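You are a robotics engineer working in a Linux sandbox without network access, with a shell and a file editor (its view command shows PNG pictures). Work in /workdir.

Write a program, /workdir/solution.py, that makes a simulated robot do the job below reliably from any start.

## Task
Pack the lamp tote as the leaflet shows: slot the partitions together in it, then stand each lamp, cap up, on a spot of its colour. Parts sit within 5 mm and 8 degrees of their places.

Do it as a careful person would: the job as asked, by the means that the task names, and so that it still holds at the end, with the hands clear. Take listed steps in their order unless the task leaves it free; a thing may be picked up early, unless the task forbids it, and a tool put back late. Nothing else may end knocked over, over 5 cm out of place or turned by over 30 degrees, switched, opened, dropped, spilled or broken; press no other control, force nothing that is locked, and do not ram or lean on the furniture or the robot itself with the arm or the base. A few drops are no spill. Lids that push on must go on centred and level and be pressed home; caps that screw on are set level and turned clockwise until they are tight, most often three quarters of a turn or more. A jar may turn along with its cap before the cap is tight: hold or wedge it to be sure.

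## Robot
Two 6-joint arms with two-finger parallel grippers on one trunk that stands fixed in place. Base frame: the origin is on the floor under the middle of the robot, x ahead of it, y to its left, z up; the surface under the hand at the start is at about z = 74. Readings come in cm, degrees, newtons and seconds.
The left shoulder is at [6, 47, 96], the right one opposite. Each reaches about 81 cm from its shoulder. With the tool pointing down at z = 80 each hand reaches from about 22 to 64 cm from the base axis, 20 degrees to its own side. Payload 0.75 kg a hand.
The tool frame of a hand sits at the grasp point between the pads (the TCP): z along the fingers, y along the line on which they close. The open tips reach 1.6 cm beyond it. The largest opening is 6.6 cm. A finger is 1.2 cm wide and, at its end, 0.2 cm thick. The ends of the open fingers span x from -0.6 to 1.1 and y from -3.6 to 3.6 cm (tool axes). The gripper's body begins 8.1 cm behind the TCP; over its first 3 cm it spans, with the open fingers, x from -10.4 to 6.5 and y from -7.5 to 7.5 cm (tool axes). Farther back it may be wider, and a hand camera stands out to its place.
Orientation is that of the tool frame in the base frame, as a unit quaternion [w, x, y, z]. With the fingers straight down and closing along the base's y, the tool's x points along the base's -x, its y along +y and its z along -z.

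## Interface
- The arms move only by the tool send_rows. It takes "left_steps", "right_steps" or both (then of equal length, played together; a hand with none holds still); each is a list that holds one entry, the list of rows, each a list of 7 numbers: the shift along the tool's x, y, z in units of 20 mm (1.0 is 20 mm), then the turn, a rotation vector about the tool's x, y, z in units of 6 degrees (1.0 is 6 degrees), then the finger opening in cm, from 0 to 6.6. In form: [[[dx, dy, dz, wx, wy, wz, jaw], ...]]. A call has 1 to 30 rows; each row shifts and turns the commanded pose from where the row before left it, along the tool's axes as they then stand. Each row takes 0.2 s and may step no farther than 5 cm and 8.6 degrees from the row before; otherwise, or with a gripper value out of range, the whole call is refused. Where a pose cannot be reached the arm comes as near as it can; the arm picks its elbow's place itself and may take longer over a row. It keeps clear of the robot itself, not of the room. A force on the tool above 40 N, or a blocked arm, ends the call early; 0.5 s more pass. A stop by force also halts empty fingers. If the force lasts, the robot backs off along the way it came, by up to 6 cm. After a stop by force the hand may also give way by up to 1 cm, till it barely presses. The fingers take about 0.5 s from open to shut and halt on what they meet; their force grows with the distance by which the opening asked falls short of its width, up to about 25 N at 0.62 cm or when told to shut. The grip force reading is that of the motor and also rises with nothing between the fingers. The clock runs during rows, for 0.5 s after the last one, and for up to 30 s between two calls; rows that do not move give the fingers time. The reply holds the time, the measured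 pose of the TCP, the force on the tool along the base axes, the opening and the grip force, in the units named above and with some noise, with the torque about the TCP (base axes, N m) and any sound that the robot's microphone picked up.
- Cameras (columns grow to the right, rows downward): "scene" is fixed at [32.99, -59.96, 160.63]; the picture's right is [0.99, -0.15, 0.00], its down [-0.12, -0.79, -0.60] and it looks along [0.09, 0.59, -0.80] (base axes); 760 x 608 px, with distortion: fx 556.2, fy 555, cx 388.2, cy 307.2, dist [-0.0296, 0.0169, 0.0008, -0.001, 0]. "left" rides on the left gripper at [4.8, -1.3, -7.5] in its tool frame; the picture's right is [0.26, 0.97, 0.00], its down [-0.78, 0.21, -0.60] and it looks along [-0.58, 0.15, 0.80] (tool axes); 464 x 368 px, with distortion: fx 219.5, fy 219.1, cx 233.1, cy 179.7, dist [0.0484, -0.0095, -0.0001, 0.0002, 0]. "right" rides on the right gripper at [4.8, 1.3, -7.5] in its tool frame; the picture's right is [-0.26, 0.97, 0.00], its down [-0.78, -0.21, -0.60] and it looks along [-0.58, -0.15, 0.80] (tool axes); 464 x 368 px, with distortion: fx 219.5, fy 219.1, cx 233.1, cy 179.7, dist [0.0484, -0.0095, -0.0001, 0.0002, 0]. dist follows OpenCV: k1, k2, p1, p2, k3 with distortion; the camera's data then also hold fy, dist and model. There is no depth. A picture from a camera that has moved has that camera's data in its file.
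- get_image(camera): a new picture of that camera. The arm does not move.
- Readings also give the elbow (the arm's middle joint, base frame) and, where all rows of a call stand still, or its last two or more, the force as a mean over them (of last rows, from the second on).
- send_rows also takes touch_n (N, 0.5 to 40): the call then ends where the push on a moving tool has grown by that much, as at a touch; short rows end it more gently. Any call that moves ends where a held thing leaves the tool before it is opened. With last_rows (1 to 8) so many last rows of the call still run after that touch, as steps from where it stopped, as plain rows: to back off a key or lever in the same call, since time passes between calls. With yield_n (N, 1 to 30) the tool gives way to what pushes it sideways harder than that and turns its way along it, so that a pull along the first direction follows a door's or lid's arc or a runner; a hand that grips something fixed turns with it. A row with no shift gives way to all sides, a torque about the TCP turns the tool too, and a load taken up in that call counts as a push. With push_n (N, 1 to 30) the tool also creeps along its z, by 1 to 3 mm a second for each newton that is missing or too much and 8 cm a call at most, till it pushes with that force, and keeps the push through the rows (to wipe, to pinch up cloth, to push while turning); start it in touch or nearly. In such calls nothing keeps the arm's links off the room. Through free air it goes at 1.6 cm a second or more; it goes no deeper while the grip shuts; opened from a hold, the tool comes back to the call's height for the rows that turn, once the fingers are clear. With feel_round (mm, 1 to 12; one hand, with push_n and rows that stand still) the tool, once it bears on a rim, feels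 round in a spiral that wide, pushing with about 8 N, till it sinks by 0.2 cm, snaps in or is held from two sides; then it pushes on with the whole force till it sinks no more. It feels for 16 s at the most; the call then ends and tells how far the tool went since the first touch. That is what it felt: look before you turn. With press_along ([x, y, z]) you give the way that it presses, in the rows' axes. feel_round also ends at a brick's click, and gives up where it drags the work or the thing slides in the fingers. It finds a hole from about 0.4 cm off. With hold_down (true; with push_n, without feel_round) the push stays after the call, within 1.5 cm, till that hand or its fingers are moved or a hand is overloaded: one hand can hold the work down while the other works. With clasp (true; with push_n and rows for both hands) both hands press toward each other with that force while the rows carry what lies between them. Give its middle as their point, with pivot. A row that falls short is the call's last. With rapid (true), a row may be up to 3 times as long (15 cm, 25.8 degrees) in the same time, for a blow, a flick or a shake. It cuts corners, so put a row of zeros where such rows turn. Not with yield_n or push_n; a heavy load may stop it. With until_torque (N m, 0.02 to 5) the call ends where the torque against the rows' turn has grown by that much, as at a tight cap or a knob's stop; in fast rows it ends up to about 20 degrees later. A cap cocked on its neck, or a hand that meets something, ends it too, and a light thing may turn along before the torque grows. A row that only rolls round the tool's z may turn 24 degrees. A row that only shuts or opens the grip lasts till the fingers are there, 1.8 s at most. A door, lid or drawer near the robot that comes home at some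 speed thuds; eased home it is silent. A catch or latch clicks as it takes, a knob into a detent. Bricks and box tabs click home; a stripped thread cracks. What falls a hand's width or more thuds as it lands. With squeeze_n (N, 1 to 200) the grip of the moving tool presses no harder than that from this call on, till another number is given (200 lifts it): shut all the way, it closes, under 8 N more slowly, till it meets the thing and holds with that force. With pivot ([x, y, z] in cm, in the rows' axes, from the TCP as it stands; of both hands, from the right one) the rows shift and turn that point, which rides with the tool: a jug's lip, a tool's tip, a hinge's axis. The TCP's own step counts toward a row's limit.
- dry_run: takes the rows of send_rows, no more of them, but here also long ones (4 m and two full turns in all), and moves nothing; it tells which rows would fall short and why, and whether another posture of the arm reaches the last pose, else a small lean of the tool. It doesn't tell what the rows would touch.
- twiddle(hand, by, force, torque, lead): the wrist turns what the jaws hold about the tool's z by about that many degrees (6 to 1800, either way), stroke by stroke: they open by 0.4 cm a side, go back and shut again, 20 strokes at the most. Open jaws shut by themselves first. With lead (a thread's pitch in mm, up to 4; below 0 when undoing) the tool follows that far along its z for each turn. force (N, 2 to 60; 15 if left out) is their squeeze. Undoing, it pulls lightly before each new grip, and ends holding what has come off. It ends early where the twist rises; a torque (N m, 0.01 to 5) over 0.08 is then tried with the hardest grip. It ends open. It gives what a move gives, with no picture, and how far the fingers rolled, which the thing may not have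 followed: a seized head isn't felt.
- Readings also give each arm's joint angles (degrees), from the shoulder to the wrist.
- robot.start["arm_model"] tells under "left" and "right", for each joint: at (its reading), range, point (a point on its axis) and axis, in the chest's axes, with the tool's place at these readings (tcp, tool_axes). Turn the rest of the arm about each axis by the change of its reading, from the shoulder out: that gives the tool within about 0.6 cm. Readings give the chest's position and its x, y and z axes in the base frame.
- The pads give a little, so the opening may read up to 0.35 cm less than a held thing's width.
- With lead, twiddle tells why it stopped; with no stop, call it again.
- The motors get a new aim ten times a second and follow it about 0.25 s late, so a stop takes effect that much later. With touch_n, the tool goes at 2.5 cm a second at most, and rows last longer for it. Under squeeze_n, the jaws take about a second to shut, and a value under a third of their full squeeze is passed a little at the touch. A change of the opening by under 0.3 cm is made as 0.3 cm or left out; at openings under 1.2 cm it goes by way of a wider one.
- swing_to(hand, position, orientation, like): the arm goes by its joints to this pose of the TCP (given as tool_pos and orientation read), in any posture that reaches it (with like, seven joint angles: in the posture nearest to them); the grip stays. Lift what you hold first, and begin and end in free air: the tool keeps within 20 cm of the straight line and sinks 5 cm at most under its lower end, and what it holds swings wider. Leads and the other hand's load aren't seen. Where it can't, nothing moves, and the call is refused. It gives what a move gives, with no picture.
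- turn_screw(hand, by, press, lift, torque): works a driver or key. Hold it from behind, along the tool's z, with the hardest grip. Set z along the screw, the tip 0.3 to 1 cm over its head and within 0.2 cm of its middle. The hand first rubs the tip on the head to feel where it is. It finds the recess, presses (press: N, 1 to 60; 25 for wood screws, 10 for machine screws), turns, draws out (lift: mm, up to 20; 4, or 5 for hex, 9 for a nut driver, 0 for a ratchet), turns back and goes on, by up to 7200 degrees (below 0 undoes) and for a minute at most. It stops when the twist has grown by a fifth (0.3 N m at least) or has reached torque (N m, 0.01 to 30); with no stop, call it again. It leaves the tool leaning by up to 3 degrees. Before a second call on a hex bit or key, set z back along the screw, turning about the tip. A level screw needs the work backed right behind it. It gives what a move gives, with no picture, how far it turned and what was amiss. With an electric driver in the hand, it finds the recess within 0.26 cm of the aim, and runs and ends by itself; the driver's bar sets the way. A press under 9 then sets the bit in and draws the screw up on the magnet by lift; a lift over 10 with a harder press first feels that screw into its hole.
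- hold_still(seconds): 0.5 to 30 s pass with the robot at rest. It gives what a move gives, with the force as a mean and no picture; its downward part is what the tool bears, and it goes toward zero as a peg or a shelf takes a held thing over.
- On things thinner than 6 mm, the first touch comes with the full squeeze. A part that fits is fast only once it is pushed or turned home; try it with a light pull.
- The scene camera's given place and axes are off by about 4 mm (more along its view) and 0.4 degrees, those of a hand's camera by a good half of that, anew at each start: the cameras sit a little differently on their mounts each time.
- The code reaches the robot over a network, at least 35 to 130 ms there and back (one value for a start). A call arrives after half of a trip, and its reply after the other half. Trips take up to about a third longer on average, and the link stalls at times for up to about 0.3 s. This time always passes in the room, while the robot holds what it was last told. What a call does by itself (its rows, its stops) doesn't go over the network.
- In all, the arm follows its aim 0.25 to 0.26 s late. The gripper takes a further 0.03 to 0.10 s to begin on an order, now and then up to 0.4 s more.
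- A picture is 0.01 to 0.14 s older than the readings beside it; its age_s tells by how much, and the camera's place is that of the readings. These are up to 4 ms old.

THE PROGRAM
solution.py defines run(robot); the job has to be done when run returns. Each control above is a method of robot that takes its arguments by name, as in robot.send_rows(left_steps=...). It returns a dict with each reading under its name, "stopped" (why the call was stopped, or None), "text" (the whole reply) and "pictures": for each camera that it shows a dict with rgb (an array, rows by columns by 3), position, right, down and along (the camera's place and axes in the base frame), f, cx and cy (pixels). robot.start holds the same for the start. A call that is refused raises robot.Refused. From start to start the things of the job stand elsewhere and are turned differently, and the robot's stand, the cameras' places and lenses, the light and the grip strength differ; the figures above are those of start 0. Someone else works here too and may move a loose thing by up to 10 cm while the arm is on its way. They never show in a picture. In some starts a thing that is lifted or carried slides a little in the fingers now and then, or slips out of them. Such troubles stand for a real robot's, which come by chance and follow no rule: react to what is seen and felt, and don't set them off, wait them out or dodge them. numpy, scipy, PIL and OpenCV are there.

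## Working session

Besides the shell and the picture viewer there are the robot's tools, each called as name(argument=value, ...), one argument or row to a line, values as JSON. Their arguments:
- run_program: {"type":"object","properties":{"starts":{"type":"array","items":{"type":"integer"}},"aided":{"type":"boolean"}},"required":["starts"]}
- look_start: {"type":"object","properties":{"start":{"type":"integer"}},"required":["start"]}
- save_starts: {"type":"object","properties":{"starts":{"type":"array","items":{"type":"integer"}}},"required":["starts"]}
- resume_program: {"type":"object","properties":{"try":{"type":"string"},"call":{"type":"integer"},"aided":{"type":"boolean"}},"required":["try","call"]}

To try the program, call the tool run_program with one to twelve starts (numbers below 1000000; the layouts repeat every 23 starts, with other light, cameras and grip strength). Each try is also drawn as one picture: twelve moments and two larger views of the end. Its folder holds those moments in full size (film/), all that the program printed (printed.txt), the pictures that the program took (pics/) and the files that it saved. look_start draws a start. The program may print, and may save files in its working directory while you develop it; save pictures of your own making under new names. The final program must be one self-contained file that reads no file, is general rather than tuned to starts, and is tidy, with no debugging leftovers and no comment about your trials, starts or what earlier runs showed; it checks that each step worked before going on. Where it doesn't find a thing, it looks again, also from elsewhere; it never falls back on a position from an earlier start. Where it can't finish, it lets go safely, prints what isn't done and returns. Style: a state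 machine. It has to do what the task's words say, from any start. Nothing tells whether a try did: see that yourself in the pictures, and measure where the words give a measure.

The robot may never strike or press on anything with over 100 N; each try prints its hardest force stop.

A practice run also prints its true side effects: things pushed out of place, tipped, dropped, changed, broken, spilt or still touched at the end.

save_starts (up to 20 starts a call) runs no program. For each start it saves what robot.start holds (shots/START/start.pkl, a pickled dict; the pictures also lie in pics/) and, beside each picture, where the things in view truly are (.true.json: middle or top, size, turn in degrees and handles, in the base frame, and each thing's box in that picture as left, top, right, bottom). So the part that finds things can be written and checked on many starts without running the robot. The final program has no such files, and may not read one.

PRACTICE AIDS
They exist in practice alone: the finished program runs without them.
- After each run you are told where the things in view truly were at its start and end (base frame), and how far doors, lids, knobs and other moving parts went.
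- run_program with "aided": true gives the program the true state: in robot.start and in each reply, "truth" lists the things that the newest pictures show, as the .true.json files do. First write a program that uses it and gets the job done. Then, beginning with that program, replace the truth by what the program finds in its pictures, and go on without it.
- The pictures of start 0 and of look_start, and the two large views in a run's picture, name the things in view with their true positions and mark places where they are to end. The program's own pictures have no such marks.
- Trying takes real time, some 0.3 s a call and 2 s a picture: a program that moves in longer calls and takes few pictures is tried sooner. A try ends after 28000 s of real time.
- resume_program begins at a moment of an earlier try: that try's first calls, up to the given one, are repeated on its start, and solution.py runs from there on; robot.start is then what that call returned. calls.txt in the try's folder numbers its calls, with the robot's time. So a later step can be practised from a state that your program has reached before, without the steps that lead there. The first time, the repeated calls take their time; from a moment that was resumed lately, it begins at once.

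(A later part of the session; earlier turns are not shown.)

```bash
cd /workdir && cat src/i_eyes.py src/j_plan.py
```

```text
# ---------------------------------------------------------------- looking

TABLE = grid(np.arange(18, 82, 0.8), np.arange(-62, 62, 0.8))


def on_table(turn, shift):
    """The doubt of a thing that rests on the table."""
    return spread(np.array([0.02, 0.02, turn]), np.array([shift, shift, 0.01]))


class Looker(Mover):
    """Finds the things in the cameras' pictures and keeps track of them."""

    def __init__(self, robot):
        super().__init__(robot)
        self.gains = {}
        self.tote_jumps = 0
        self.mat = np.zeros(len(TABLE), bool)

    def picture(self, camera):
        view = View(self.robot.get_image(camera=camera)['pictures'][camera], self.gains.get(camera))
        self.gains[camera], view.side = view.gain, camera
        return view

    def snap(self, arm):
        """A view from the arm's camera, placed by the calibration, with the robot masked out."""
        view, other = self.picture(arm.side), self.other(arm)
        arm.q = view.q = self.rig.motors_of(arm.side, view.T, arm.q)
        view.T, view.doubt = self.rig.camera(arm.side, view.q), spread(0.15, 0.06)
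        view.block_fingers(arm.T, arm.width, 5)
        view.block_fingers(other.T, other.width, 3)
        view.block_balls(self.balls(other, other.q, hand_balls(other.width))[FINGER_BALLS:])
        return view

    def overview(self):
        view = self.picture('scene')
        for arm in self.arms:
            view.block_balls(self.balls(arm, arm.q, hand_balls(arm.width)))
        return view

    def look(self, arm):
        """Take a view, bring all that it shows up to date, and return it."""
        view = self.snap(arm)
        view.shows_tote = self.track_tote(view)
        self.review(view)
        return view

    def contents(self, base):
        return [thing for thing in self.resting() if thing.base is base]

    def body(self, thing):
        """The thing together with what stands in it."""
        inside = [(t.shape, t.T) for t in self.contents(thing)]
        return Group([(thing.shape, np.eye(4))] + inside) if inside else thing.shape

    def screens(self, without=()):
        """Boxes that hide what lies behind them."""
        return [STAND] + [b for thing in self.things if thing not in without
                          for b in thing.shape.boxes(self.where(thing))]

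    def vacated(self, view, thing):
        """Whether the view shows bare mat where the thing should be."""
        P = apply(self.where(thing), np.vstack([M for kind, M in thing.shape.marks() if kind != 'mat']))
        mat, seen = view.lookup(view.kind('mat'), view.project(P))
        seen &= ~hidden(view.T[:3, 3], P, self.screens([thing] + self.contents(thing)))
        return seen.sum() >= 4 and mat[seen].mean() > 0.5

    def places(self, view, centre=None, radius=0.0, yaws=(0,), thin=1):
        """Places (x, y, yaw) on the table that lie in the view, within the radius of centre if given."""
        xy = TABLE[(np.rint((TABLE - TABLE[0]) / 0.8) % thin == 0).all(1)]
        if centre is not None:
            xy = xy[np.linalg.norm(xy - centre[:2], axis=1) < radius]
        else:
            xy = xy[view.sees(np.c_[xy, np.full(len(xy), TABLE_Z + 2)])]
        if view.side != 'scene':
            xy = xy[np.linalg.norm(xy - view.T[:2, 3], axis=1) < 48]
        return np.c_[np.repeat(xy, len(yaws), 0), np.tile(yaws, len(xy))]

    def sightings(self, view, body, places, count, screens, turn=3.0, rest=np.eye(4), marks=None):
        """Fits of the body from those places at which its marks show best."""
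        marks = [(kind, apply(rest, M)) for kind, M in marks or body.marks()]
        for T, score in propose([view], marks, places, count, 2.0) if len(places) else []:
            if score > 0.45:
                fit = Fit([view], body, T @ rest, on_table(turn, 1.0), screens, True)
                if fit.share > 0.3:
                    yield Fit([view], body, fit.T, on_table(turn / 2, 0.5), screens, True)

    def track_tote(self, view):
        """Fit the tote, seeking it if it is not in its place, and learn from it.

        Tell whether it was found; None if the view shows too little of its place to say.
        """
        def expected():
            return self.rig.tote_in(view)

        known = self.tote in self.things
        screens, cov = self.screens([self.tote]), self.rig.doubt(expected)
        fit = Fit([view], TOTE, self.rig.tote, cov + on_table(0.7, 0.2), screens)
        if known and not self.tote.doubted:
            slight = fit.hits < 50 and (fit.seen < 25 or fit.share > 0.7)
            if slight or distance(view.T, fit.T) > 48:
                return None
        if not known or not fit.good(0.75, 50):
            yaws = flat_of(self.rig.tote)[2] + np.arange(-45, 46, 3) * DEG if known else np.arange(0, 360, 4) * DEG
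            places = self.places(view, self.rig.tote[:3, 3], 13 if known else 26, yaws, 1 if known else 2)
            rough = on_table(2.5, 0.8) + cov * min(1.0, 0.8 / max(cov[5, 5], 1e-3))
            for T, _ in propose([view], self.body(self.tote).marks(), places, 3, 1.5):
                rival = Fit([view], TOTE, T, rough, screens)
                if rival.hits * rival.share > 1.1 * fit.hits * fit.share:
                    fit = rival
        if not fit.good(0.62, 50):
            return False
        off = twist_between(self.rig.tote, fit.T)
        if not known:
            self.rig.put_tote(fit.T)
            self.things.append(self.tote)
        elif off @ np.linalg.solve(cov + fit.doubt, off) > 5.5 ** 2:
            self.rig.put_tote(twisted(self.rig.tote, off * [0, 0, 1, 1, 1, 0]), 1.0, 3.0)
            self.tote_jumps += 1
        self.rig.learn(expected, fit)
        self.tote.doubted = False
        view.T = self.rig.camera(view.side, view.q)
        return True

    def refit(self, view, thing):
        """Fit a thing on the table close to its known place; None if too little of it is in sight."""
        screens = self.screens([thing] + self.contents(thing))
        fit = Fit([view], self.body(thing), thing.T, thing.cov + on_table(0.6, 0.2), screens, True)
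        if fit.seen < 30:
            return None
        if fit.good():
            if np.trace(fit.doubt[3:, 3:]) < 3 * np.trace(thing.cov[3:, 3:]) + 0.01 or distance(fit.T, thing.T) > 0.4:
                thing.T, thing.cov = fit.T, fit.doubt
        return fit.good()

    def review(self, view):
        """Check the things on the table against the view, and add those that it newly shows."""
        mat, seen = view.lookup(view.kind('mat'), view.project(np.c_[TABLE, np.full(len(TABLE), TABLE_Z)]))
        self.mat |= seen & (mat > 0.7) & (TABLE[:, 0] < view.T[0, 3] + 8) | (TABLE[:, 0] > 32) & seen & (mat > 0.7)
        view.confirms = []
        for thing in self.contents(None):
            if thing is not self.tote:
                found = self.refit(view, thing)
                if thing.shape in HOLDERS and (found is False or thing.doubted):
                    found = self.seek_holder(view, thing)
                if found:
                    thing.doubted = False
                    view.confirms.append(thing)
                elif thing.shape in LAMPS and self.vacated(view, thing):
                    self.things.remove(thing)
        shapes = [thing.shape for thing in self.things]
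        if LEAFLET not in shapes:
            self.seek_leaflet(view)
        for holder in HOLDERS:
            if holder not in shapes:
                self.add_holder(view, holder)
        self.seek_lamps(view)

    def seek_leaflet(self, view):
        places = self.places(view, np.array([72, 0]), 32, np.arange(-32, 33, 4) * DEG, 2)
        places = places[places[:, 0] > 56]
        for fit in self.sightings(view, LEAFLET, places, 1, self.screens()):
            if fit.good(0.7, 30) and np.linalg.eigvalsh(fit.info[3:5, 3:5])[0] > 3:
                self.things.append(Thing(LEAFLET, fit.T, cov=fit.doubt))

    def best_holder(self, view, body, places, screens):
        fits = [fit for fit in self.sightings(view, body, places, 5, screens) if fit.good(0.55, 60)]
        return max(fits, key=lambda fit: fit.hits * fit.share ** 2, default=None)

    def add_holder(self, view, holder):
        body = Group([(holder, np.eye(4))] + [(holder.plate, seat) for seat in holder.seats])
        places = self.places(view, yaws=np.arange(0, 180, 5) * DEG)
        card, _ = view.lookup(view.kind('card'), view.project(np.c_[places[:, :2], np.full(len(places), TABLE_Z + 1)]))
        fit = self.best_holder(view, body, places[card > 0.3], self.screens())
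        if fit is not None and fit.hits > 80:
            thing = Thing(holder, fit.T, cov=fit.doubt)
            self.things += [thing] + [Thing(holder.plate, seat, thing) for seat in holder.seats]
            view.confirms.append(thing)

    def seek_holder(self, view, thing):
        places = self.places(view, thing.T[:3, 3], 13, flat_of(thing.T)[2] + np.arange(-45, 46, 5) * DEG)
        fit = self.best_holder(view, self.body(thing), places, self.screens([thing] + self.contents(thing)))
        if fit is not None:
            thing.T, thing.cov = fit.T, fit.doubt
        return fit is not None

    def seek_lamps(self, view):
        places = self.places(view)
        places = places[self.space(0).gaps(np.c_[places[:, :2], np.tile([TABLE_Z + 1, 1.2], (len(places), 1))]) > 0]
        for lamp in LAMPS:
            for fit in self.sightings(view, lamp, places, 3, self.screens()):
                free = self.space(0).gaps(np.array([np.r_[fit.T[:3, 3] + UP, 1.2]]))[0] > 0
                if free and fit.good(0.58, 30):
                    self.things.append(Thing(lamp, fit.T, cov=fit.doubt))
                    view.confirms.append(self.things[-1])

    def fit_load(self, arm, views):
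        """Find how the load sits in the fingers; tell whether the views showed it well enough."""
        arm.check_load()
        T, pads = self.where(arm.load), arm.T @ pose(None, PAD * UP)
        fits = []
        for slack in (1.0, 3.0):
            cov = spread(np.array([0.8, 2.5 * slack, 0.8]), np.array([0.2 * slack, 0.06, 0.25 * slack]))
            fits.append(Fit(views, arm.load.shape, T, seen_from(pads, cov, T[:3, 3]), self.screens([arm.load])))
        fit = fits[1] if fits[1].hits > 1.06 * fits[0].hits + 2 else fits[0]
        if fit.good(0.5, 24):
            arm.hold = inv(arm.T) @ fit.T
        return fit.good(0.5, 24)


# ---------------------------------------------------------------- choosing grips

# A load enters the tote plumb from this far above its place; elsewhere less will do.
TOTE_DEPTH, TABLE_DEPTH = 5.7, 3.0
DETOUR_COST = 3.0


class Access:
    """How an arm gets at a thing in some place: its tool goes to place @ turn @ grip."""

    def __init__(self, arm, turn, grip, depth, cost):
        self.arm, self.turn, self.grip, self.depth, self.cost = arm, turn, grip, depth, cost


class Site:
    """A place of a thing as one arm sees it; works out and remembers the access for each grip.

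    slack (0 to 1) sets the margins: wide in a plan, narrower as it is carried out.
    """

    def __init__(self, planner, arm, thing, place, base, slack):
        self.planner, self.arm, self.shape, self.place, self.slack = planner, arm, thing.shape, place, slack
        self.depth = TOTE_DEPTH if base is planner.tote else TABLE_DEPTH
        self.turns = thing.shape.TURNS
        if base is not None and base.shape in HOLDERS:
            self.turns = [turn @ lean for turn in self.turns for lean in thing.shape.LEANS]
        self.space = planner.space(without=[thing])
        self.known = {}

    def access(self, grip):
        key = grip.tobytes()
            self.known[key] = self.work_out(grip)

    def work_out(self, grip):
        options, best = [], None
        for turn in self.turns:
            T = self.place @ turn @ grip
            q = self.planner.solve(self.arm, T, self.slack)
            if q is not None:
                options.append((self.planner.strain(self.arm, T, q) + (T[2, 1] / 0.13) ** 2, turn))
        for strain, turn in sorted(options, key=lambda option: option[0]):
            if best is not None and strain >= best.cost:
                break
            cost = strain + self.crowding(self.place @ turn @ grip, grip)
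            if cost < (np.inf if best is None else best.cost):
                best = Access(self.arm, turn, grip, self.depth, cost)
        return best

    def crowding(self, T, grip):
        """What the lack of room on the way down to the tool pose T costs; infinite without any."""
        hand, load = hand_balls(self.shape.JAW), moved_balls(inv(grip), self.shape.balls())
        least = 0.1 + 0.12 * self.slack
        if self.space.gaps(moved_balls(T, hand)).min() < least:
            return np.inf
        path = self.planner.column(self.arm, T, np.vstack([hand, load]), self.depth, self.slack)
        if path is None:
            return np.inf
        balls = np.array([self.planner.balls(self.arm, q, hand) for q in path])
        gaps = self.space.gaps(balls.reshape(-1, 4)).reshape(len(path), -1).min(0)
        fingers, rest = gaps[:FINGER_BALLS].min(), gaps[FINGER_BALLS:].min()
        for q in path:
            above = self.planner.rig.tool(self.arm.side, q)
            if np.linalg.norm(above[:2, 3] - T[:2, 3]) > 0.1 and self.space.gaps(moved_balls(above, load)).min() < 0:
                return np.inf
        if fingers < least or rest < 3 * least:
            return np.inf
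        return 1.5 * ramp(fingers, 0.7, 0.2) + 1.5 * ramp(rest, 2.0, 0.6)


class Planner(Looker):
    """Chooses who takes a thing how, so that it can be put in its place."""

    BACK_OFF = pose(None, -5.0 * UP)

    def __init__(self, robot):
        super().__init__(robot)
        self.clearings = []

    def strain(self, arm, T, q):
        return (0.6 * ramp(self.stretch(arm, T), 55, 60) ** 2 + 0.3 * (q[3] / (90 * DEG)) ** 2
                + 0.3 * (q[5] / (120 * DEG)) ** 2 + ramp(q[4], 35 * DEG, 14 * DEG) + 0.4 * ramp(q[1], 63 * DEG, 69 * DEG))

    def sites(self, thing, place, base, slack):
        return {arm: Site(self, arm, thing, place, base, slack) for arm in self.arms}

    def direct(self, sources, targets):
        """The cost and the access of the best grip with which one arm can both take and put."""
        best = np.inf, None
        for arm in self.arms:
            for grip, cost in sources[arm].shape.grips:
                if cost >= best[0]:
                    break
                put = targets[arm].access(grip)
                take = put and sources[arm].access(grip)
                if take and cost + take.cost + put.cost < best[0]:
                    best = cost + take.cost + put.cost, take
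        return best

    def indirect(self, thing, sources, targets):
        """The like for a grip after which the thing is set down or changes hands on its way."""
        takes, plans = [], []
        for arm in self.arms:
            if thing.shape.round or any(targets[self.other(arm)].access(grip) for grip, _ in thing.shape.grips):
                takes += [(cost + take.cost, take) for grip, cost in thing.shape.grips
                          for take in [sources[arm].access(grip)] if take]
        for cost, take in sorted(takes, key=lambda option: option[0]):
            if thing.shape.round:
                onward = self.relay(take.arm, thing, take.grip, targets)
            else:
                onward = self.meeting(take.arm, thing, take.grip, targets[self.other(take.arm)])
            if onward:
                plans.append((cost + onward[0] + DETOUR_COST, take))
                if len(plans) == (1 if thing.shape.round else 8):
                    break
        return min(plans, key=lambda plan: plan[0], default=(np.inf, None))

    def find_clearings(self):
        """List places on the bare mat, each with the room around it, those that suit both arms first."""
        known = self.mat & (self.space(0).gaps(np.c_[TABLE, np.tile([TABLE_Z + 1, 0], (len(TABLE), 1))]) > 0.5)
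        shape = len(np.unique(TABLE[:, 0])), -1
        room = 0.8 * cv2.distanceTransform(np.pad(known.reshape(shape), 1).astype(np.uint8), cv2.DIST_L2, 5)[1:-1, 1:-1]
        room = room.ravel()
        far = np.max([np.linalg.norm(TABLE - arm.chain.shoulder[:2], axis=1) for arm in self.arms], axis=0)
        cost = np.where(room > 3.6, ramp(far, 54, 80) * 3 + 1.5 * ramp(room, 6.5, 3.6), np.inf)
        self.clearings = []
        while np.isfinite(cost.min()) and len(self.clearings) < 40:
            k = cost.argmin()
            self.clearings.append((TABLE[k], room[k]))
            cost[np.linalg.norm(TABLE - TABLE[k], axis=1) < 3] = np.inf

    def relay(self, arm, thing, grip, targets):
        """Cost, place and access for setting a lamp down where an arm can take it on to its spot."""
        for xy, _ in self.clearings:
            sites = self.sites(thing, flat_pose(*xy, 0), None, 1.0)
            put = sites[arm].access(grip)
            cost = self.direct(sites, targets)[0] if put else np.inf
            if np.isfinite(cost):
                return cost + put.cost, sites[arm].place, put
        return None

    def hands_apart(self, shape, first, second):
        """The least gap between two hands that come to these grips of a thing, or leave them."""
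        hand = hand_balls(shape.JAW)
        a, b = (np.vstack([moved_balls(grip @ pose(None, -back * UP), hand) for back in (0, 2.5)])
                for grip in (first, second))
        return (cdist(a[:, :3], b[:, :3]) - a[:, 3:] - b[:, 3]).min()

    def meeting(self, giver, thing, grip, target):
        """Cost, the other hand's grip and the pose in the air for handing a partition over."""
        options = [(cost + put.cost, turn @ other) for other, cost in thing.shape.grips
                   for put in [target.access(other)] if put for turn in thing.shape.TURNS]
        for cost, other in sorted(options, key=lambda option: option[0]):
            if other[:3, 2] @ grip[:3, 2] < np.cos(45 * DEG) and self.hands_apart(thing.shape, grip, other) > 1.0:
                found = self.air_pose(thing, {giver: grip, self.other(giver): other})
                if found:
                    return cost + found[0], other, found[1]
        return None

    def air_pose(self, thing, grips):
        """Cost and pose of a thing that both arms hold with ease, if possible over bare mat."""
        places = [(xy, ramp(room, 8, 3.6)) for xy, room in self.clearings[:5]] + [((34, 0), 2.0)]
        options = []
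        for (xy, risk), yaw, pitch in itertools.product(places, (60, 90, 120, 240, 270, 300), (-30, -15, 0, 15, 30)):
            T = pose(turn_z(yaw * DEG) @ turn_y(pitch * DEG), [*xy, 0])
            parts = np.vstack([thing.shape.balls()] + [moved_balls(grip, hand_balls(thing.shape.JAW))
                                                       for grip in grips.values()])
            T[2, 3] = TRAVEL_Z + 1.6 - (apply(T, parts[:, :3])[:, 2] - parts[:, 3]).min()
            q = {arm: self.solve(arm, T @ grip) for arm, grip in grips.items()}
            if all(q[arm] is not None and self.solve(arm, T @ grips[arm] @ self.BACK_OFF) is not None for arm in q):
                options.append((risk + sum(self.strain(arm, T @ grips[arm], q[arm]) for arm in q), T, q))
        space = self.space(TRAVEL_Z)
        for cost, T, q in sorted(options, key=lambda option: option[0]):
            a, b = (self.balls(arm, q[arm], hand_balls(thing.shape.JAW)) for arm in q)
            if space.gaps(np.vstack([a, b])).min() > 1.5 and Space(0, balls=a).gaps(b).min() > 0.8:
                return cost, T
        return None
```

```bash
cd /workdir && cat src/k_job.py
```

```text
# ---------------------------------------------------------------- the job

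class Goal:
    """A place in the tote and the kind of thing that belongs there."""

    def __init__(self, shape, x, y=0.0, yaw=0.0):
        self.shape, self.T = shape, flat_pose(x, y, yaw, TOTE.FLOOR)

    def error(self, T):
        """How far off a pose in the tote's frame is, in cm and in degrees."""
        off = inv(self.T) @ T
        middle = self.shape.HEIGHT / 2 * UP
        if self.shape.round:
            turn = np.arccos(np.clip(off[2, 2], -1, 1))
        else:
            turn = min(np.linalg.norm(rotvec((off @ turn)[:3, :3])) for turn in self.shape.TURNS)
        return np.linalg.norm(apply(off, middle) - middle), turn / DEG

    def met_by(self, T, shift=0.5, turn=8.0):
        return bool((np.array(self.error(T)) < (shift, turn)).all())


STEPS = [[Goal(LONG, 0)]]
STEPS += [[Goal(SHORT, PITCH * x, yaw=np.pi / 2) for x in pair] for pair in ((-1.5, -0.5), (0.5, 1.5))]
STEPS += [[Goal(lamp, *TOTE.spot(lamp.colour, row)[:2]) for row in (-1, 1)] for lamp in LAMPS]
SWEEP = [(36, 34), (36, -34), (60, -34), (60, 34), (30, 8), (30, -10), (62, 0), (44, 50), (44, -52),
         (26, 48), (26, -48), (70, -48), (70, 46)]


class Job(Planner):
    """The state machine.  Each state is a method that returns the next state."""

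    MAX_TROUBLES = 8

    def __init__(self, robot):
        super().__init__(robot)
        self.thing = self.goal = self.take = self.put = self.onward = None
        self.hint = np.array([42.0, 0.0])
        self.troubles = 0

    def execute(self):
        state = self.calibrate
        while state is not None:
            try:
                state = state()
            except (Trouble, self.robot.Refused) as trouble:
                print('Trouble in %s: %s' % (state.__name__, trouble))
                self.troubles += 1
                state = None if state == self.finish else self.recover if self.troubles < self.MAX_TROUBLES else self.finish

    # What is where

    @property
    def carrier(self):
        return next((arm for arm in self.arms if arm.load is not None), None)

    def occupant(self, goal):
        return next((t for t in self.contents(self.tote) if t.shape is goal.shape and goal.met_by(t.T)), None)

    def open_goals(self):
        """The places still to be filled in the first step that is not done."""
        steps = ([goal for goal in step if self.occupant(goal) is None] for step in STEPS)
        return next((goals for goals in steps if goals), [])

    def unpacked(self, shape):
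        packed = [self.occupant(goal) for step in STEPS for goal in step]
        return [thing for thing in self.resting() if thing.shape is shape and thing not in packed]

    def missing(self):
        """The kinds of which fewer are known than the job needs."""
        needed = [TOTE, LEAFLET] + [goal.shape for step in STEPS for goal in step]
        known = [thing.shape for thing in self.things if not thing.doubted and not (thing.base and thing.base.doubted)]
        return {shape for shape in needed if known.count(shape) < needed.count(shape)}

    def doubt(self, thing):
        """Give up on where a thing was thought to be, and note where to start looking for it."""
        self.hint = self.where(thing)[:2, 3]
        if thing.shape in LAMPS:
            self.things.remove(thing)
        else:
            (thing.base or thing).doubted = True
        raise Trouble('the %s is not seen in its place' % thing.shape.name)

    # Ways of looking

    def go_and_see(self, arm, target, distances, cost, keep_out=()):
        """Take the arm to the best vantage that it can get to; tell whether there was one."""
        arm.jaw = OPEN
        for q in itertools.islice(self.vantages(arm, target, distances, cost, keep_out), 4):
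            corners = self.route(arm, q)
            if corners is not None:
                self.run(arm, corners)
                return True
        return False

    def look_down_on(self, xy, distances=(28, 34, 40)):
        """Look at a place on the table with the nearer free arm; return the view, if any."""
        target = np.r_[xy, TABLE_Z + 2]
        for arm in sorted(self.arms, key=lambda arm: np.linalg.norm(arm.chain.shoulder - target)):
            for _ in range(2 if arm.load is None else 0):
                if self.go_and_see(arm, target, distances, lambda sight, far: 3 * sight[2] + 0.05 * far):
                    return self.look(arm)
                self.park(self.other(arm))
        return None

    def telling_vantages(self, arm):
        """Vantages of the tote, those that would teach the calibration most first."""
        def gain(q):
            eye = self.rig.camera(arm.side, q)
            return -np.linalg.slogdet(self.rig.doubt(lambda: eye @ inv(self.rig.camera(arm.side, q)) @ self.rig.tote))[1]

        options = self.vantages(arm, self.rig.tote[:3, 3] + 2 * UP, (19, 25),
                                lambda sight, _: 3 * self.rng.random() + 5 * (sight[2] > -0.6))
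        return sorted(itertools.islice(options, 25), key=gain)

    def calibrate_arm(self, arm):
        """Show the tote to the arm's camera from several postures; tell whether all views agreed."""
        self.park(self.other(arm))
        jumps, views = self.tote_jumps, 0
        for offset in ((0, 0), (0, 12), (0, -12), (10, 0), (-8, 0)):
            self.go_and_see(arm, self.rig.tote[:3, 3] + [*offset, 2], (28, 32), lambda sight, _: 3 * sight[2])
            if self.track_tote(self.snap(arm)):
                break
        for _ in range(10):
            corners = next(filter(None, (self.route(arm, q) for q in self.telling_vantages(arm))), None)
            if corners is not None:
                self.run(arm, corners)
                views += bool(self.track_tote(self.snap(arm)))
            if views == 6:
                break
        return views == 6 and jumps == self.tote_jumps

    def watch(self, arm, helper=None):
        """Look at the tote and the load, also with the helper's camera; return the views."""
        views = [self.snap(eye) for eye in (helper, arm) if eye is not None]
        found = [self.track_tote(view) for view in views]
        if False in found and True not in found:
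            self.doubt(self.tote)
        for view in views:
            view.T = self.rig.camera(view.side, view.q)
        if arm.load is not None:
            self.fit_load(arm, views)
        return views

    def post_helper(self, arm, place, column):
        """Bring the other camera to face a load that goes to this place; return its arm, if it got there."""
        helper, hand = self.other(arm), self.hand(arm)
        target, across = apply(place, [0, 0, 5.5]), (place @ inv(arm.hold))[:3, 1]
        if arm.load.shape is LONG:
            target += 6 * place[:3, 0] * np.sign((helper.chain.shoulder - target) @ place[:3, 0])
        keep_out = np.vstack([self.balls(arm, q, hand) for q in column[::3]]) + [0, 0, 0, 1.0]

        def cost(sight, far):
            return -4 * abs(sight @ across) + 4 * abs(sight[2] + 0.65) + 0.08 * far

        return helper if self.go_and_see(helper, target, (18, 23, 29), cost, keep_out) else None

    # Ways of moving

    def pass_through(self, arm, poses, learn=True):
        path = [self.rig.motors(arm.side, T) for T in poses]
        if any(q is None for q in path):
            raise Trouble('the place is beyond the %s arm' % arm.side)
        if not arm.follow(path, learn):
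            raise Trouble('the %s arm was stopped: %s' % (arm.side, arm.stopped))

    def glide(self, arm, T, step=0.8, learn=True):
        """Take the tool straight to the pose T."""
        start = arm.T
        way = twist_between(start, T)
        n = max(1, int(np.ceil(arm.miss(T) / step)))
        self.pass_through(arm, [twisted(start, way * (k + 1) / n) for k in range(n)], learn)

    def column_at(self, arm, T, depth):
        column = self.column(arm, T, self.hand(arm), depth)
        if column is None:
            raise Trouble('the place is beyond the %s arm' % arm.side)
        return column

    def rise(self, arm, depth):
        start = arm.T
        self.pass_through(arm, [shifted(start, 0.3 * UP)] + self.ascent(arm, start, self.hand(arm), depth)[1:])

    def let_go(self, arm, base, depth):
        thing = arm.load
        T = self.where(thing)
        arm.grip(thing.shape.JAW - 0.4)
        arm.load = None
        thing.base, thing.cov = base, on_table(1, 0.2)
        thing.T = flat_pose(*flat_of(T)) if base is None else inv(self.where(base)) @ T
        self.rise(arm, depth)

    def lower(self, arm, place):
        """Lower the load to a pose; tell whether it got there."""
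        T = place @ inv(arm.hold)
        self.glide(arm, T, 0.6, False)
        if arm.T[2, 3] - T[2, 3] > 0.3:
            self.glide(arm, shifted(T, -0.4 * UP), 0.6, False)
        return arm.T[2, 3] - T[2, 3] < 0.35

    # The states

    def calibrate(self):
        self.rig.put_tote(flat_pose(42, -4, 0))
        self.seek_leaflet(self.overview())
        for _ in range(3):
            if all(self.calibrate_arm(arm) for arm in self.arms[::-1]):
                return self.survey
            self.rig.forget()
            self.things = [thing for thing in self.things if thing is not self.tote]
        raise Trouble('the arms could not be calibrated on the tote')

    def survey(self):
        for k, xy in enumerate(SWEEP):
            if k >= 5 and not self.missing():
                break
            self.look_down_on(xy)
        return self.search if self.missing() else self.choose

    def choose(self):
        goals = self.open_goals()
        if not goals:
            return self.finish
        things = self.unpacked(goals[0].shape)
        if not things:
            raise Trouble('no %s is known' % goals[0].shape.name)
        for slack in (1.0, 0.3):
            targets = {goal: self.sites(things[0], self.rig.tote @ goal.T, self.tote, slack) for goal in goals}
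            sources = {thing: self.sites(thing, self.where(thing), thing.base, slack) for thing in things}
            plans = {(thing, goal): self.direct(sources[thing], targets[goal]) for thing in things for goal in goals}
            if min(cost for cost, _ in plans.values()) > DETOUR_COST + 2:
                self.find_clearings()
                for thing, goal in plans:
                    detour = self.indirect(thing, sources[thing], targets[goal])
                    plans[thing, goal] = min(plans[thing, goal], detour, key=lambda plan: plan[0])
                    if detour[0] < DETOUR_COST + 5:
                        break

            def total(pair):
                rest = [min(cost, 8) for (thing, goal), (cost, _) in plans.items() if thing is not pair[0] and goal is not pair[1]]
                return plans[pair][0] + 1.05 * min(rest, default=0)

            self.thing, self.goal = min(plans, key=total)
            self.take = plans[self.thing, self.goal][1]
            if self.take is not None:
                return self.fetch
        raise Trouble('no grip is found for the %s' % goals[0].shape.name)

    def sight(self, arm, thing, take):
        """Look at a thing that is about to be taken; the tool's pose for it, or None if the plan no longer fits."""
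        before = self.where(thing)
        view = self.look(arm)
        if thing.base is not self.tote and (thing.base or thing) not in view.confirms:
            self.doubt(thing)
        site = Site(self, arm, thing, self.where(thing), thing.base, 0)
        T = site.place @ take.turn @ take.grip
        return T if distance(before, site.place) < 1.0 and np.isfinite(site.crowding(T, take.grip)) else None

    def fetch(self):
        thing, take, arm = self.thing, self.take, self.take.arm
        arm.jaw = thing.shape.JAW
        self.travel(arm, self.column_at(arm, self.where(thing) @ take.turn @ take.grip, take.depth))
        T = self.sight(arm, thing, take)
        if T is not None:
            self.pass_through(arm, self.ascent(arm, T, self.hand(arm), take.depth)[:3:-1] + [shifted(T, 3 * UP)])
            T = self.sight(arm, thing, take)
        if T is None:
            self.rise(arm, 0.3)
            return self.choose
        arm.settle(shifted(T, 3 * UP), 0.2)
        self.glide(arm, T)
        arm.settle(T, 0.3, 4)
        if arm.miss(T) > 0.5:
            raise Trouble('the fingers did not get round the %s' % thing.shape.name)
        arm.take(thing, T, take.grip)
        self.rise(arm, take.depth)
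        self.fit_load(arm, [self.snap(arm)])
        return self.carry

    def carry(self):
        arm = self.carrier
        targets = self.sites(self.thing, self.rig.tote @ self.goal.T, self.tote, 0.15)
        self.put = targets[arm].access(inv(arm.hold))
        if self.put is not None:
            return self.insert
        self.find_clearings()
        for slack in (1.0, 0.3):
            targets = self.sites(self.thing, self.rig.tote @ self.goal.T, self.tote, slack)
            if self.thing.shape.round:
                self.onward = self.relay(arm, self.thing, inv(arm.hold), targets)
            else:
                self.onward = self.meeting(arm, self.thing, inv(arm.hold), targets[self.other(arm)])
            if self.onward is not None:
                return self.set_down if self.thing.shape.round else self.hand_over
        raise Trouble('no way on is found for the %s' % self.thing.shape.name)

    def set_down(self):
        arm = self.carrier
        _, place, put = self.onward
        place = place @ put.turn
        self.travel(arm, self.column_at(arm, place @ inv(arm.hold), put.depth))
        view = self.look(arm)
        self.fit_load(arm, [view])
        if self.space(0).gaps(moved_balls(place, self.thing.shape.balls())).min() < 0.5:
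            return self.carry
        column = self.column_at(arm, place @ inv(arm.hold), put.depth)
        self.pass_through(arm, [self.rig.tool(arm.side, q) for q in column[:0:-1]])
        if not self.lower(arm, shifted(place, -0.05 * UP)):
            raise Trouble('the %s does not come down on the table' % self.thing.shape.name)
        self.let_go(arm, None, put.depth)
        self.look(arm)
        return self.choose

    def hand_over(self):
        giver, thing = self.carrier, self.thing
        taker = self.other(giver)
        _, grip, place = self.onward
        self.travel(giver, [self.solve(giver, place @ inv(giver.hold))])
        taker.jaw = thing.shape.JAW
        self.run(taker, self.route(taker, self.solve(taker, place @ grip @ self.BACK_OFF)))
        self.fit_load(giver, [self.snap(giver), self.snap(taker)])
        if self.hands_apart(thing.shape, inv(giver.hold), grip) < 0.6:
            return self.carry
        T = self.where(thing) @ grip
        taker.settle(T @ self.BACK_OFF, 0.2)
        self.glide(taker, T)
        taker.settle(T, 0.12, 4)
        if taker.miss(T) > 0.5:
            raise Trouble('the other hand did not get round the %s' % thing.shape.name)
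        taker.take(thing, T, grip)
        giver.grip(thing.shape.JAW)
        giver.load = None
        self.glide(giver, giver.T @ self.BACK_OFF)
        self.fit_load(taker, [self.snap(giver), self.snap(taker)])
        self.park(giver)
        return self.carry

    def insert(self):
        arm, thing, local = self.carrier, self.thing, self.goal.T @ self.put.turn
        planned = self.rig.tote @ local
        column = self.column_at(arm, planned @ inv(arm.hold), TOTE_DEPTH)
        self.travel(arm, column)
        helper = self.post_helper(arm, planned, column)
        self.watch(arm, helper)
        place = self.rig.tote @ local
        site = Site(self, arm, thing, place, self.tote, 0)
        if distance(planned, place) > 1.0 or not np.isfinite(site.crowding(place @ inv(arm.hold), inv(arm.hold))):
            return self.carry
        stages = thing.shape.entry(inv(arm.hold))
        self.glide(arm, place @ stages[0][0] @ inv(arm.hold))
        arm.settle(place @ stages[0][0] @ inv(arm.hold))
        for stage, check in stages[1:]:
            through = self.lower(arm, self.rig.tote @ local @ stage)
            if through and check:
                self.rig.loosen_tote(0.1, 0.4)
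                self.watch(arm, helper)
                P = thing.shape.balls()[:, :3]
                off = apply(inv(self.rig.tote @ local @ stage) @ self.where(thing), P) - P
                through = abs(off[P[:, 2] < 5]).max() < 0.55
            if not through:
                self.rig.loosen_tote(0.2, 1.0)
                raise Trouble('the %s does not go in' % thing.shape.name)
        self.let_go(arm, self.tote, TOTE_DEPTH)
        self.rig.loosen_tote(0.1, 0.4)
        self.recheck(self.watch(arm, helper))
        return self.choose

    def recheck(self, views):
        """Measure anew how the things in the tote stand."""
        for thing in self.contents(self.tote):
            fit = Fit(views, thing.shape, self.where(thing), spread(1.5, 0.15), self.screens([thing]))
            if fit.good(0.6, 25):
                thing.T = inv(self.rig.tote) @ fit.T

    def recover(self):
        for arm in self.arms:
            arm.sync()
            if arm.load is not None and not arm.holds():
                self.hint = self.where(arm.load)[:2, 3]
                self.things.remove(arm.load)
                arm.load = None
            if arm.load is None and arm.width < SHORT.JAW - 0.5:
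                arm.grip(SHORT.JAW)
            self.rise(arm, 0.3)
        return self.search if self.missing() else self.carry if self.carrier else self.choose

    def search(self):
        around = [self.hint + 11 * heading(a)[:2] for a in np.arange(4) * np.pi / 2]
        for xy in [self.hint, None] + around + SWEEP:
            if xy is None:
                self.review(self.overview())
            else:
                self.look_down_on(xy)
            if not self.missing():
                return self.carry if self.carrier else self.choose
        return self.finish

    def finish(self):
        for arm in self.arms:
            self.rise(arm, 1.0)
        for arm in self.arms:
            self.park(arm)
        self.go_and_see(self.arms[0], self.rig.tote[:3, 3], (36, 42), lambda sight, far: 3 * sight[2])
        left = [goal.shape.name for step in STEPS for goal in step if self.occupant(goal) is None]
        print('Not done: ' + ', '.join(left) if left else 'The tote is packed.')


def run(robot):
    Job(robot).execute()
```

```bash
cd /workdir && cat dev/dbg.py dev/tr.py dev/chk.py dev/moves.py dev/show.py dev/lib.py dev/resume.py dev/plantest.py dev/ed.py; ls runs; nproc; df -h /workdir | tail -1
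```

```text
import pickle, time
np.set_printoptions(precision=2, suppress=True, linewidth=200)
_LOG = open('log.txt', 'w')
def _log(*a):
    print(*a, file=_LOG); _LOG.flush()
_S = dict(truth=None, n=0, calls=0, job=None, clock=0, pics=0)
_KEY = {'tote': 'tote', 'long': 'long partition', 'short': 'short partition'}
def _truth(shape, T):
    if not _S['truth']: return ''
    c = apply(T, [0, 0, {'tote': 2.7}.get(shape.name, getattr(shape, 'HEIGHT', 0) / 2)])
    w = shape.name.split()[0]
    ts = [t for t in _S['truth'] if (t['name'].startswith(w) or w == 'tote' and 'tote' in t['name'])]
    if not ts: return 'no truth'
    t = min(ts, key=lambda t: np.linalg.norm(c - t['centre']))
    return 'est-true %s dyaw %.1f tilt %.1f/%s' % (c - t['centre'], 0 if shape.round else wrap(2 * (flat_of(T)[2] - t['yaw'] * DEG)) / 2 / DEG, np.degrees(np.arccos(min(1, T[2, 2]))), t.get('tilt'))
class _Robot:
    def __init__(s, r): s.r = r; s.start = r.start; s.Refused = r.Refused
    def __getattr__(s, n):
        f = getattr(s.r, n)
        def g(**k):
            o = f(**k); _S['calls'] += 1
            if o.get('truth'): _S['truth'] = o['truth']
            if 'clock' in o: _S['clock'] = o['clock']
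            if o.get('stopped') or 'out of reach' in o['text']: _log('   STOPPED', n, o['stopped'], [l for l in o['text'].split('\n') if l.split(':')[0].strip() not in o])
            elif n != 'get_image':
                extra = [l for l in o['text'].split('\n') if not l.split(':')[0].strip() in o and l.strip()]
                if extra and extra != _S.get('extra'): _log('   text', extra)
                _S['extra'] = extra
            if n == 'get_image': _S['pic'] = o['pictures'][k['camera']]['rgb']; _S['pics'] += 1
            else: _S['reply'] = o
            return o
        return g
def _wrap(cls, name, after=None, before=None):
    f = getattr(cls, name)
    def g(self, *a, **k):
        if before: before(self, *a, **k)
        r = f(self, *a, **k)
        if after: after(self, r, *a, **k)
        return r
    g.__name__ = name
    setattr(cls, name, g)
_ALL = [TOTE, LEAFLET, LONG, SHORT] + HOLDERS + LAMPS
def _state(J):
    ix = lambda t: None if t is None else J.things.index(t)
    return dict(x=J.rig.x.copy(), P=J.rig.P.copy(), mat=J.mat.copy(),
                things=[(_ALL.index(t.shape), t.T, ix(t.base), t.cov) for t in J.things],
                arms=[dict(q=a.q, width=a.width, jaw=a.jaw, load=ix(a.load), hold=a.hold) for a in J.arms])
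def _snapped(J, v, *a):
    v.n = _S['n']; _S['n'] += 1
    d = {k: x for k, x in v.__dict__.items() if k not in ('rgb', '_kinds', 'blocked')}
    pickle.dump(dict(view=d, png=cv2.imencode('.jpg', np.asarray(_S['pic'])[..., :3], [1, 97, cv2.IMWRITE_JPEG_SAMPLING_FACTOR, cv2.IMWRITE_JPEG_SAMPLING_FACTOR_444])[1], blocked=cv2.imencode('.png', v.blocked)[1], state=_state(J), truth=_S['truth'], call=_S['calls']), _VIEWS); _VIEWS.flush()
_VIEWS = open('views.pkl', 'wb')
_wrap(Looker, 'snap', _snapped); _wrap(Looker, 'overview', _snapped)
_fi = Fit.__init__
def _fit(self, *a, **k):
    _fi(self, *a, **k); _S['fit'] = self
Fit.__init__ = _fit
_wrap(Rig, 'learn', before=lambda r, fn, fit: _S.update(tf=(fit.hits, fit.seen, twist_between(r.tote, fit.T) / ([DEG] * 3 + [1] * 3))))
_wrap(Looker, 'track_tote', lambda J, r, v: _log('   v%d %s tote' % (v.n, v.side), r, *(('%d/%d' % _S['tf'][:2], _S['tf'][2], 'jumps', J.tote_jumps, _truth(TOTE, J.rig.tote)) if r else ('%d/%d' % (_S['fit'].hits, _S['fit'].seen),))))
_wrap(Looker, 'review', lambda J, r, v: _log('   v%d confirms' % v.n, [t.shape.name[:6] for t in v.confirms], 'missing', [s.name for s in J.missing()]))
_wrap(Looker, 'fit_load', before=lambda J, arm, vs: _S.update(hold=arm.hold),
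      after=lambda J, r, arm, vs: _log('   v%s load' % [v.n for v in vs], r, '%d/%d' % (_S['fit'].hits, _S['fit'].seen), 'slid', twist_between(np.eye(4), pose(None, -PAD * UP) @ arm.hold @ inv(_S['hold']) @ pose(None, PAD * UP)) / ([DEG] * 3 + [1] * 3), 'w', arm.width, _truth(arm.load.shape, J.where(arm.load))))
_wrap(Arm, 'settle', before=lambda a, T, *r: _S.update(m0=(a.miss(T), _S['calls'])), after=lambda a, r, T, *x: _log('   settle %.2f -> %.2f in %d' % (_S['m0'][0], a.miss(T), _S['calls'] - _S['m0'][1])))
_wrap(Arm, 'grip', lambda a, r, *x: _log('   grip', a.side, x, 'width', a.width, 'force', _S['reply'][a.side + '_finger_force']))
_wrap(Job, 'lower', lambda J, r, arm, P: _log('   lower', r, 'off', (lambda x: np.r_[P[:3, :3].T @ x[:3] / DEG, P[:3, :3].T @ x[3:]])(twist_between(P, J.where(arm.load))), 'F', _S['reply'][arm.side + '_contact_force']))
_wrap(Job, 'recheck', lambda J, r, vs: _log('   packed', ' '.join('%s %.2f/%.1f' % (t.shape.name[:2], *min(g.error(t.T) for s in STEPS for g in s if g.shape is t.shape)) for t in J.contents(J.tote))))
def _acc(t):
    G = t.grip; p = apply(G, PAD * UP)
    return '%s x %.1f z %.1f tilt %.0f flip %d lean %.0f cost %.2f' % (t.arm.side, p[0], p[2], np.degrees(np.arccos(-G[2, 2])), G[1, 1] < 0, np.degrees(np.arccos(min(1, t.turn[2, 2]))), t.cost)
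def _enter(name):
    def before(J):
        _log('%s t=%.0f call=%d cpu=%.0f' % (name.upper(), _S['clock'], _S['calls'], time.process_time()), *((J.thing.shape.name, J.where(J.thing)[:3, 3], _acc(J.take), 'goal', J.goal.T[:2, 3]) if name == 'fetch' else (_acc(J.put),) if name == 'insert' else ()))
    return before
for _n in _STATES if '_STATES' in globals() else ('calibrate', 'survey', 'choose', 'fetch', 'carry', 'set_down', 'hand_over', 'insert', 'recover', 'search', 'inspect', 'finish'):
    if hasattr(Job, _n): _wrap(Job, _n, before=_enter(_n))
_print = print
def print(*a, **k):
    _print(*a, **k)
    if 'file' not in k: _print('>>>', *a, file=_LOG)
def run(robot):
    pickle.dump({k: v for k, v in robot.start.items()}, open('start.pkl', 'wb'))
    J = Job(_Robot(robot))
    try:
        J.execute()
    except Exception:
        import traceback; print(traceback.format_exc())
    print('calls', _S['calls'], 'pics', _S['pics'], 'clock', _S['clock'], 'cpu %.0f' % time.process_time())
    for t in J.things: _log(t.shape.name, J.where(t)[:3, 3], flat_of(J.where(t))[2] / DEG)

_FOL = open('follow.pkl', 'wb')
def _fb(a, path, learn=True): _S['fb'] = (a.q.copy(), None if a.order is None else a.order.copy(), a.lean.copy(), a.trim.copy(), _S['clock'])
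def _fa(a, r, path, learn=True): pickle.dump((a.side, _S['fb'], np.array(path), a.order, a.q.copy(), learn, a.load is not None, _S['clock']), _FOL); _FOL.flush()
_wrap(Arm, 'follow', _fa, _fb)
import sys
L=open('/workdir/runs/%s/log.txt'%sys.argv[1]).read().split('\n')
b,a=(int(sys.argv[2]),int(sys.argv[3])) if len(sys.argv)>2 else (8,6)
last=-1
for i,l in enumerate(L):
    if l.startswith('>>> Trouble'):
        if i-b>last+1: print('...')
        for k in range(max(i-b,last+1),min(i+a+1,len(L))): print(L[k][:170]); last=k
"""errors of the packed things by the last truth of each"""
import sys; sys.path.insert(0,'/workdir/dev')
from lib import *
def errs(truth):
    tote=[t for t in truth if 'tote' in t['name']]
    if not tote: return {}
    T=tp(tote[0]); out={}
    for k,g in enumerate(g for s in STEPS for g in s):
        w=g.shape.name.split()[0]; c=apply(T@g.T,[0,0,g.shape.HEIGHT/2])
        ts=[t for t in truth if t['name'].startswith(w) and np.linalg.norm(c-t['centre'])<2]
        if ts:
            t=ts[0]; d=T[:3,:3].T@(t['centre']-c); a=0 if g.shape.round else wrap(2*(t['yaw']*DEG-flat_of(T@g.T)[2]))/2/DEG
            out[k]=(w[:2],d,a,t['tilt'])
    return out
def line(e): return ' '.join('%s(%.1f,%.1f%s%s)'%(w,d[0],d[1],'' if w not in('sh','lo') else ' %.0fd'%a,' t%d'%t if t>1 else '') for w,d,a,t in (e[k] for k in sorted(e)))
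if __name__=='__main__':
  for run in sys.argv[1:]:
    r=Replay(run.split(':')[0]); e={}
    for n,x in enumerate(r.rec):
        new=errs(x['truth'] or []); e.update(new)
        if ':' in run and int(run.split(':')[1])<=n<=int(run.split(':')[2]): print(n,x['view']['side'][0],line(new))
    print(run,len(e),'max %.2f %.0f'%(max(np.linalg.norm(v[1]) for v in e.values()),max(max(abs(v[2]),v[3]) for v in e.values())),line(e))
import sys; sys.path.insert(0,'/workdir/dev')
from lib import *
r=Replay(sys.argv[1]); w=sys.argv[2]; a,b=int(sys.argv[3]),int(sys.argv[4])
for n in range(a,b):
    t=r.rec[n]['truth'] or []; J=r.job(n)
    print(n,r.rec[n]['view']['side'],'call',r.rec[n]['call'],[(np.round(x['centre'],1).tolist(),x.get('tilt')) for x in t if w in x['name']],'L',np.round(J.arms[0].T[:3,3]),'R',np.round(J.arms[1].T[:3,3]))
import sys; sys.path.insert(0,'/workdir/dev')
from lib import *
r=Replay(int(sys.argv[1]) if sys.argv[1].isdigit() else sys.argv[1]); ns=sys.argv[2:]
sc=2 if len(ns)<=4 else 1.3
ims=[r.show(int(n.rstrip('+')),sc,n.endswith('+')) for n in ns]
h,w=368*sc,464*sc
mont([cv2.resize(i,(int(w),int(h))) for i in ims],'/workdir/tmp/a.png',2 if len(ns)<=4 else 3,1)
import pickle,glob,sys,json,time
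sys.path.insert(0,'/workdir/dev')
from mont import mont
for _f in sorted(glob.glob('/workdir/src/*.py')): exec(compile(open(_f).read(),_f,'exec'))
np.set_printoptions(precision=3,suppress=True,linewidth=200)
def draw(view,items,s=2,boxes=(),blocked=True,gamma=0.75,im=None):
    if im is not None: blocked=False
    else: im=cv2.resize((255*np.clip(view.rgb[:,:,::-1]/255,0,1)**gamma).astype(np.uint8),None,fx=s,fy=s,interpolation=cv2.INTER_CUBIC)
    if blocked:
        cs,_=cv2.findContours(cv2.resize(view.blocked,None,fx=s,fy=s,interpolation=cv2.INTER_NEAREST),cv2.RETR_LIST,cv2.CHAIN_APPROX_NONE)
        cv2.drawContours(im,cs,-1,(255,200,0),1)
    for shape,T in items:
        p=Probe(view,shape,T,boxes,3)
        if not p.n: continue
        o,c=p.matches(1.1)
        for uv,a,b in zip(p.uv,o,c):
            cv2.circle(im,tuple(np.rint(((uv+.5)*s-.5)*16).astype(int).tolist()),int(8*s),(255,0,255) if (b>.2 and abs(a)<1) else (0,255,255),-1,cv2.LINE_AA,4)
    return im
def loadV(d):
    out=[]
    for x in d:
        v=View.__new__(View); v.__dict__=dict(x); v.rgb=v.rgb.astype(np.float32); out.append(v)
    return out
def tp(t): return flat_pose(t['centre'][0],t['centre'][1],t['yaw']*DEG)
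def rect(v,o,ex,ey,xr,yr,s=40,step=1):
    X,Y=np.meshgrid(np.arange(xr[0],xr[1],1/s),np.arange(yr[1],yr[0],-1/s))
    uv=v.project(np.array(o)+X[...,None]*ex+Y[...,None]*ey).astype(np.float32)
    im=cv2.remap((255*np.clip(v.rgb[:,:,::-1]/255,0,1)**.75).astype(np.uint8),uv,None,cv2.INTER_CUBIC)
    for x in np.arange(np.ceil(xr[0]),xr[1],step):
        for y in np.arange(np.ceil(yr[0]),yr[1],step):
            cv2.circle(im,(int(round((x-xr[0])*s)),int(round((yr[1]-y)*s))),2 if x==0 or y==0 else 1,(255,0,255) if x%5==0 or y%5==0 else (0,255,255),-1)
    return im
ALL = [TOTE, LEAFLET, LONG, SHORT] + HOLDERS + LAMPS
class Replay:
    class Refused(Exception): pass
    def __init__(s,run):
        d=glob.glob('/workdir/runs/%03d_*'%run if isinstance(run,int) else '/workdir/runs/'+run)[0]; s.dir=d
        s.start=pickle.load(open(d+'/start.pkl','rb')); s.rec=[]; f=open(d+'/views.pkl','rb')
        while True:
            try: s.rec.append(pickle.load(f))
            except Exception: break
    def view(s,n):
        r=s.rec[n]; v=View.__new__(View); v.__dict__=dict(r['view']); v._kinds=None
        v.rgb=cv2.GaussianBlur(cv2.imdecode(r['png'],1).astype(np.float32),(0,0),.7)*v.gain.astype(np.float32); v.blocked=cv2.imdecode(r['blocked'],0); v.truth=r['truth']; return v
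    def job(s,n):
        st=s.rec[n]['state']; J=Job(s); J.rig.x,J.rig.P,J.mat=st['x'].copy(),st['P'].copy(),st['mat'].copy()
        J.things=[J.tote if k==0 else Thing(ALL[k],T,None,cov) for k,T,b,cov in st['things']]
        for t,(k,T,b,cov) in zip(J.things,st['things']): t.base=None if b is None else J.things[b]
        for a,d in zip(J.arms,st['arms']):
            a.q,a.width,a.jaw,a.hold=d['q'],d['width'],d['jaw'],d['hold']; a.load=None if d['load'] is None else J.things[d['load']]
        return J
    def show(s,n,sc=2,after=False):
        J=s.job(min(n+after,len(s.rec)-1)); v=s.view(n); im=draw(v,[],sc)
        for t in J.things:
            im=draw(v,[(t.shape,J.where(t))],sc,J.screens([t]),im=im)
        cv2.putText(im,'v%d %s'%(n,v.side),(5,20),0,.7,(255,255,255),2); return im
"""usage: resume.py RUN VIEW extra.py ; builds solution.py that restores the state saved at VIEW"""
import sys,base64,subprocess; sys.path.insert(0,'/workdir/dev')
from lib import *
r=Replay(int(sys.argv[1]) if sys.argv[1].isdigit() else sys.argv[1]); n=int(sys.argv[2])
st=dict(r.start); st['pictures']={k:dict(p,rgb=p['rgb'][:8,:8]) for k,p in st['pictures'].items()}; st.pop('truth',None)
blob=base64.b64encode(pickle.dumps((st,r.rec[n]['state']))).decode()
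open('/workdir/tmp/res.py','w').write('''
import base64
def restore(robot):
    st0,st=pickle.loads(base64.b64decode(%r))
    pickle.dump(st0, open('start.pkl', 'wb'))
    R=_Robot(robot); R.start=st0; J=Job(R)
    J.rig.x,J.rig.P,J.mat=st['x'].copy(),st['P'].copy(),st['mat'].copy()
    J.things=[J.tote if k==0 else Thing(_ALL[k],T,None,cov) for k,T,b,cov in st['things']]
    for t,(k,T,b,cov) in zip(J.things,st['things']): t.base=None if b is None else J.things[b]
    now=R.hold_still(seconds=0.5)
    for a,d in zip(J.arms,st['arms']):
        a.take_readings(now); a.jaw,a.hold=d['jaw'],d['hold']; a.load=None if d['load'] is None else J.things[d['load']]
        if a.load is not None: J.thing=a.load
    return J
'''%blob)
subprocess.run(['python','/workdir/dev/build.py','/workdir/dev/dbg.py','/workdir/tmp/res.py']+sys.argv[3:])
print('call',r.rec[n].get('call'))
import sys; sys.path.insert(0,'/workdir/dev')
from lib import *
import cam0, traceback
LEAF=pickle.load(open('/workdir/tmp/leaf.pkl','rb')); LEAF[14]=flat_pose(76,-5,0)
class R:
    class Refused(Exception): pass
    def __init__(s,i): s.start=cam0.start(i)
def follow(a,path,learn=True): a.q=path[-1]; a.width=a.jaw; a.n=getattr(a,'n',0)+len(path); return True
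def grip(a,jaw,sq=200): a.jaw=a.width=(jaw or (2.5 if a.J.thing.shape.round else .2))
Arm.follow=follow; Arm.grip=grip
class V: pass
def look(J,arm):
    v=V(); v.confirms=J.things; return v
Job.look=look; Job.snap=lambda J,a:None; Job.fit_load=lambda *a:True; Job.watch=lambda *a:[]; Job.recheck=lambda *a:None
def acc(t):
    G=t.grip; p=apply(G,PAD*UP)
    return '%s%s%.0f%s'%(t.arm.side[0].upper(),'' if abs(p[0])<.01 else '(%.1f,%.1f)'%(p[0],p[2]),np.degrees(np.arccos(-G[2,2])),'f' if G[1,1]<0 else '')
def setup(i,move=None):
    J=Job(R(i)); tr=cam0.truth(i)
    for a in J.arms: a.J=J
    g=lambda n:[t for t in tr if n in t['name']]
    J.rig.put_tote(tp(g('tote')[0])); J.things.append(J.tote); J.things.append(Thing(LEAFLET,LEAF[i]))
    for h,n in zip(HOLDERS,('long','short')):
        ts=g(n); c=np.mean([t['centre'] for t in ts],0); H=Thing(h,flat_pose(c[0],c[1],ts[0]['yaw']*DEG)); J.things+=[H]+[Thing(h.plate,s,H) for s in h.seats]
    for l in LAMPS:
        ts=g(COLOURS[l.colour]+' ref')
        if len(ts)<2: print('  only',len(ts),l.name); ts=ts+[dict(centre=[30+6*l.colour,56,0],yaw=0)]*(2-len(ts))
        J.things+=[Thing(l,tp(t)) for t in ts]
    J.mat=(TABLE[:,0]>min(23,min(t['centre'][0] for t in tr)-3))&(abs(TABLE[:,1])<55)
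    return J
def play(J,i):
    st=J.choose; o=[]; t0=time.time(); worst=0; n=0
    try:
        while st is not None and st!=J.finish and n<200:
            t=time.time(); nx=st(); worst=max(worst,time.time()-t); n+=1
            if nx==J.fetch: o.append('| '+J.thing.shape.name[:2]+' '+acc(J.take)+('/%.0f'%np.degrees(np.arccos(J.take.turn[2,2])) if J.take.turn[2,2]<.999 else ''))
            if st==J.hand_over: o.append('~'+str(np.round(J.onward[2][:2,3])))
            if st==J.set_down and nx==J.choose: o.append('_'+str(np.round(J.onward[1][:2,3])))
            if st==J.insert and nx==J.choose: o.append('>'+acc(J.put)+':%.1f'%J.put.cost)
            st=nx
    except Trouble as e: o.append('TROUBLE %s %s'%(st.__name__,e))
    except Exception: traceback.print_exc()
    print(i,'%.0fs/%.0f'%(time.time()-t0,worst),' '.join(o),flush=True)
if __name__=='__main__':
    for i in map(int,sys.argv[1:]): play(setup(i),i)
def sub(f,a,b,n=1):
    f='/workdir/'+f; s=open(f).read(); assert s.count(a)>=1,(f,a); assert n==0 or s.count(a)==1,('many',f,a); open(f,'w').write(s.replace(a,b))
def between(f,a,b,new):
    f='/workdir/'+f; s=open(f).read(); i=s.index(a); j=s.index(b,i) if b else len(s); open(f,'w').write(s[:i]+new+s[j:])
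003_start0
004_start0
004_start10
004_start17
005_start2
006_start0
007_start0
008_start0
009_start0
010_start0
011_start0
011_start2
012_start1
012_start2
012_start3
012_start4
013_start1
013_start10
013_start20
013_start5
013_start6
013_start7
013_start8
013_start9
2
/dev/vda        252G  2.5G   79G   4% /
```

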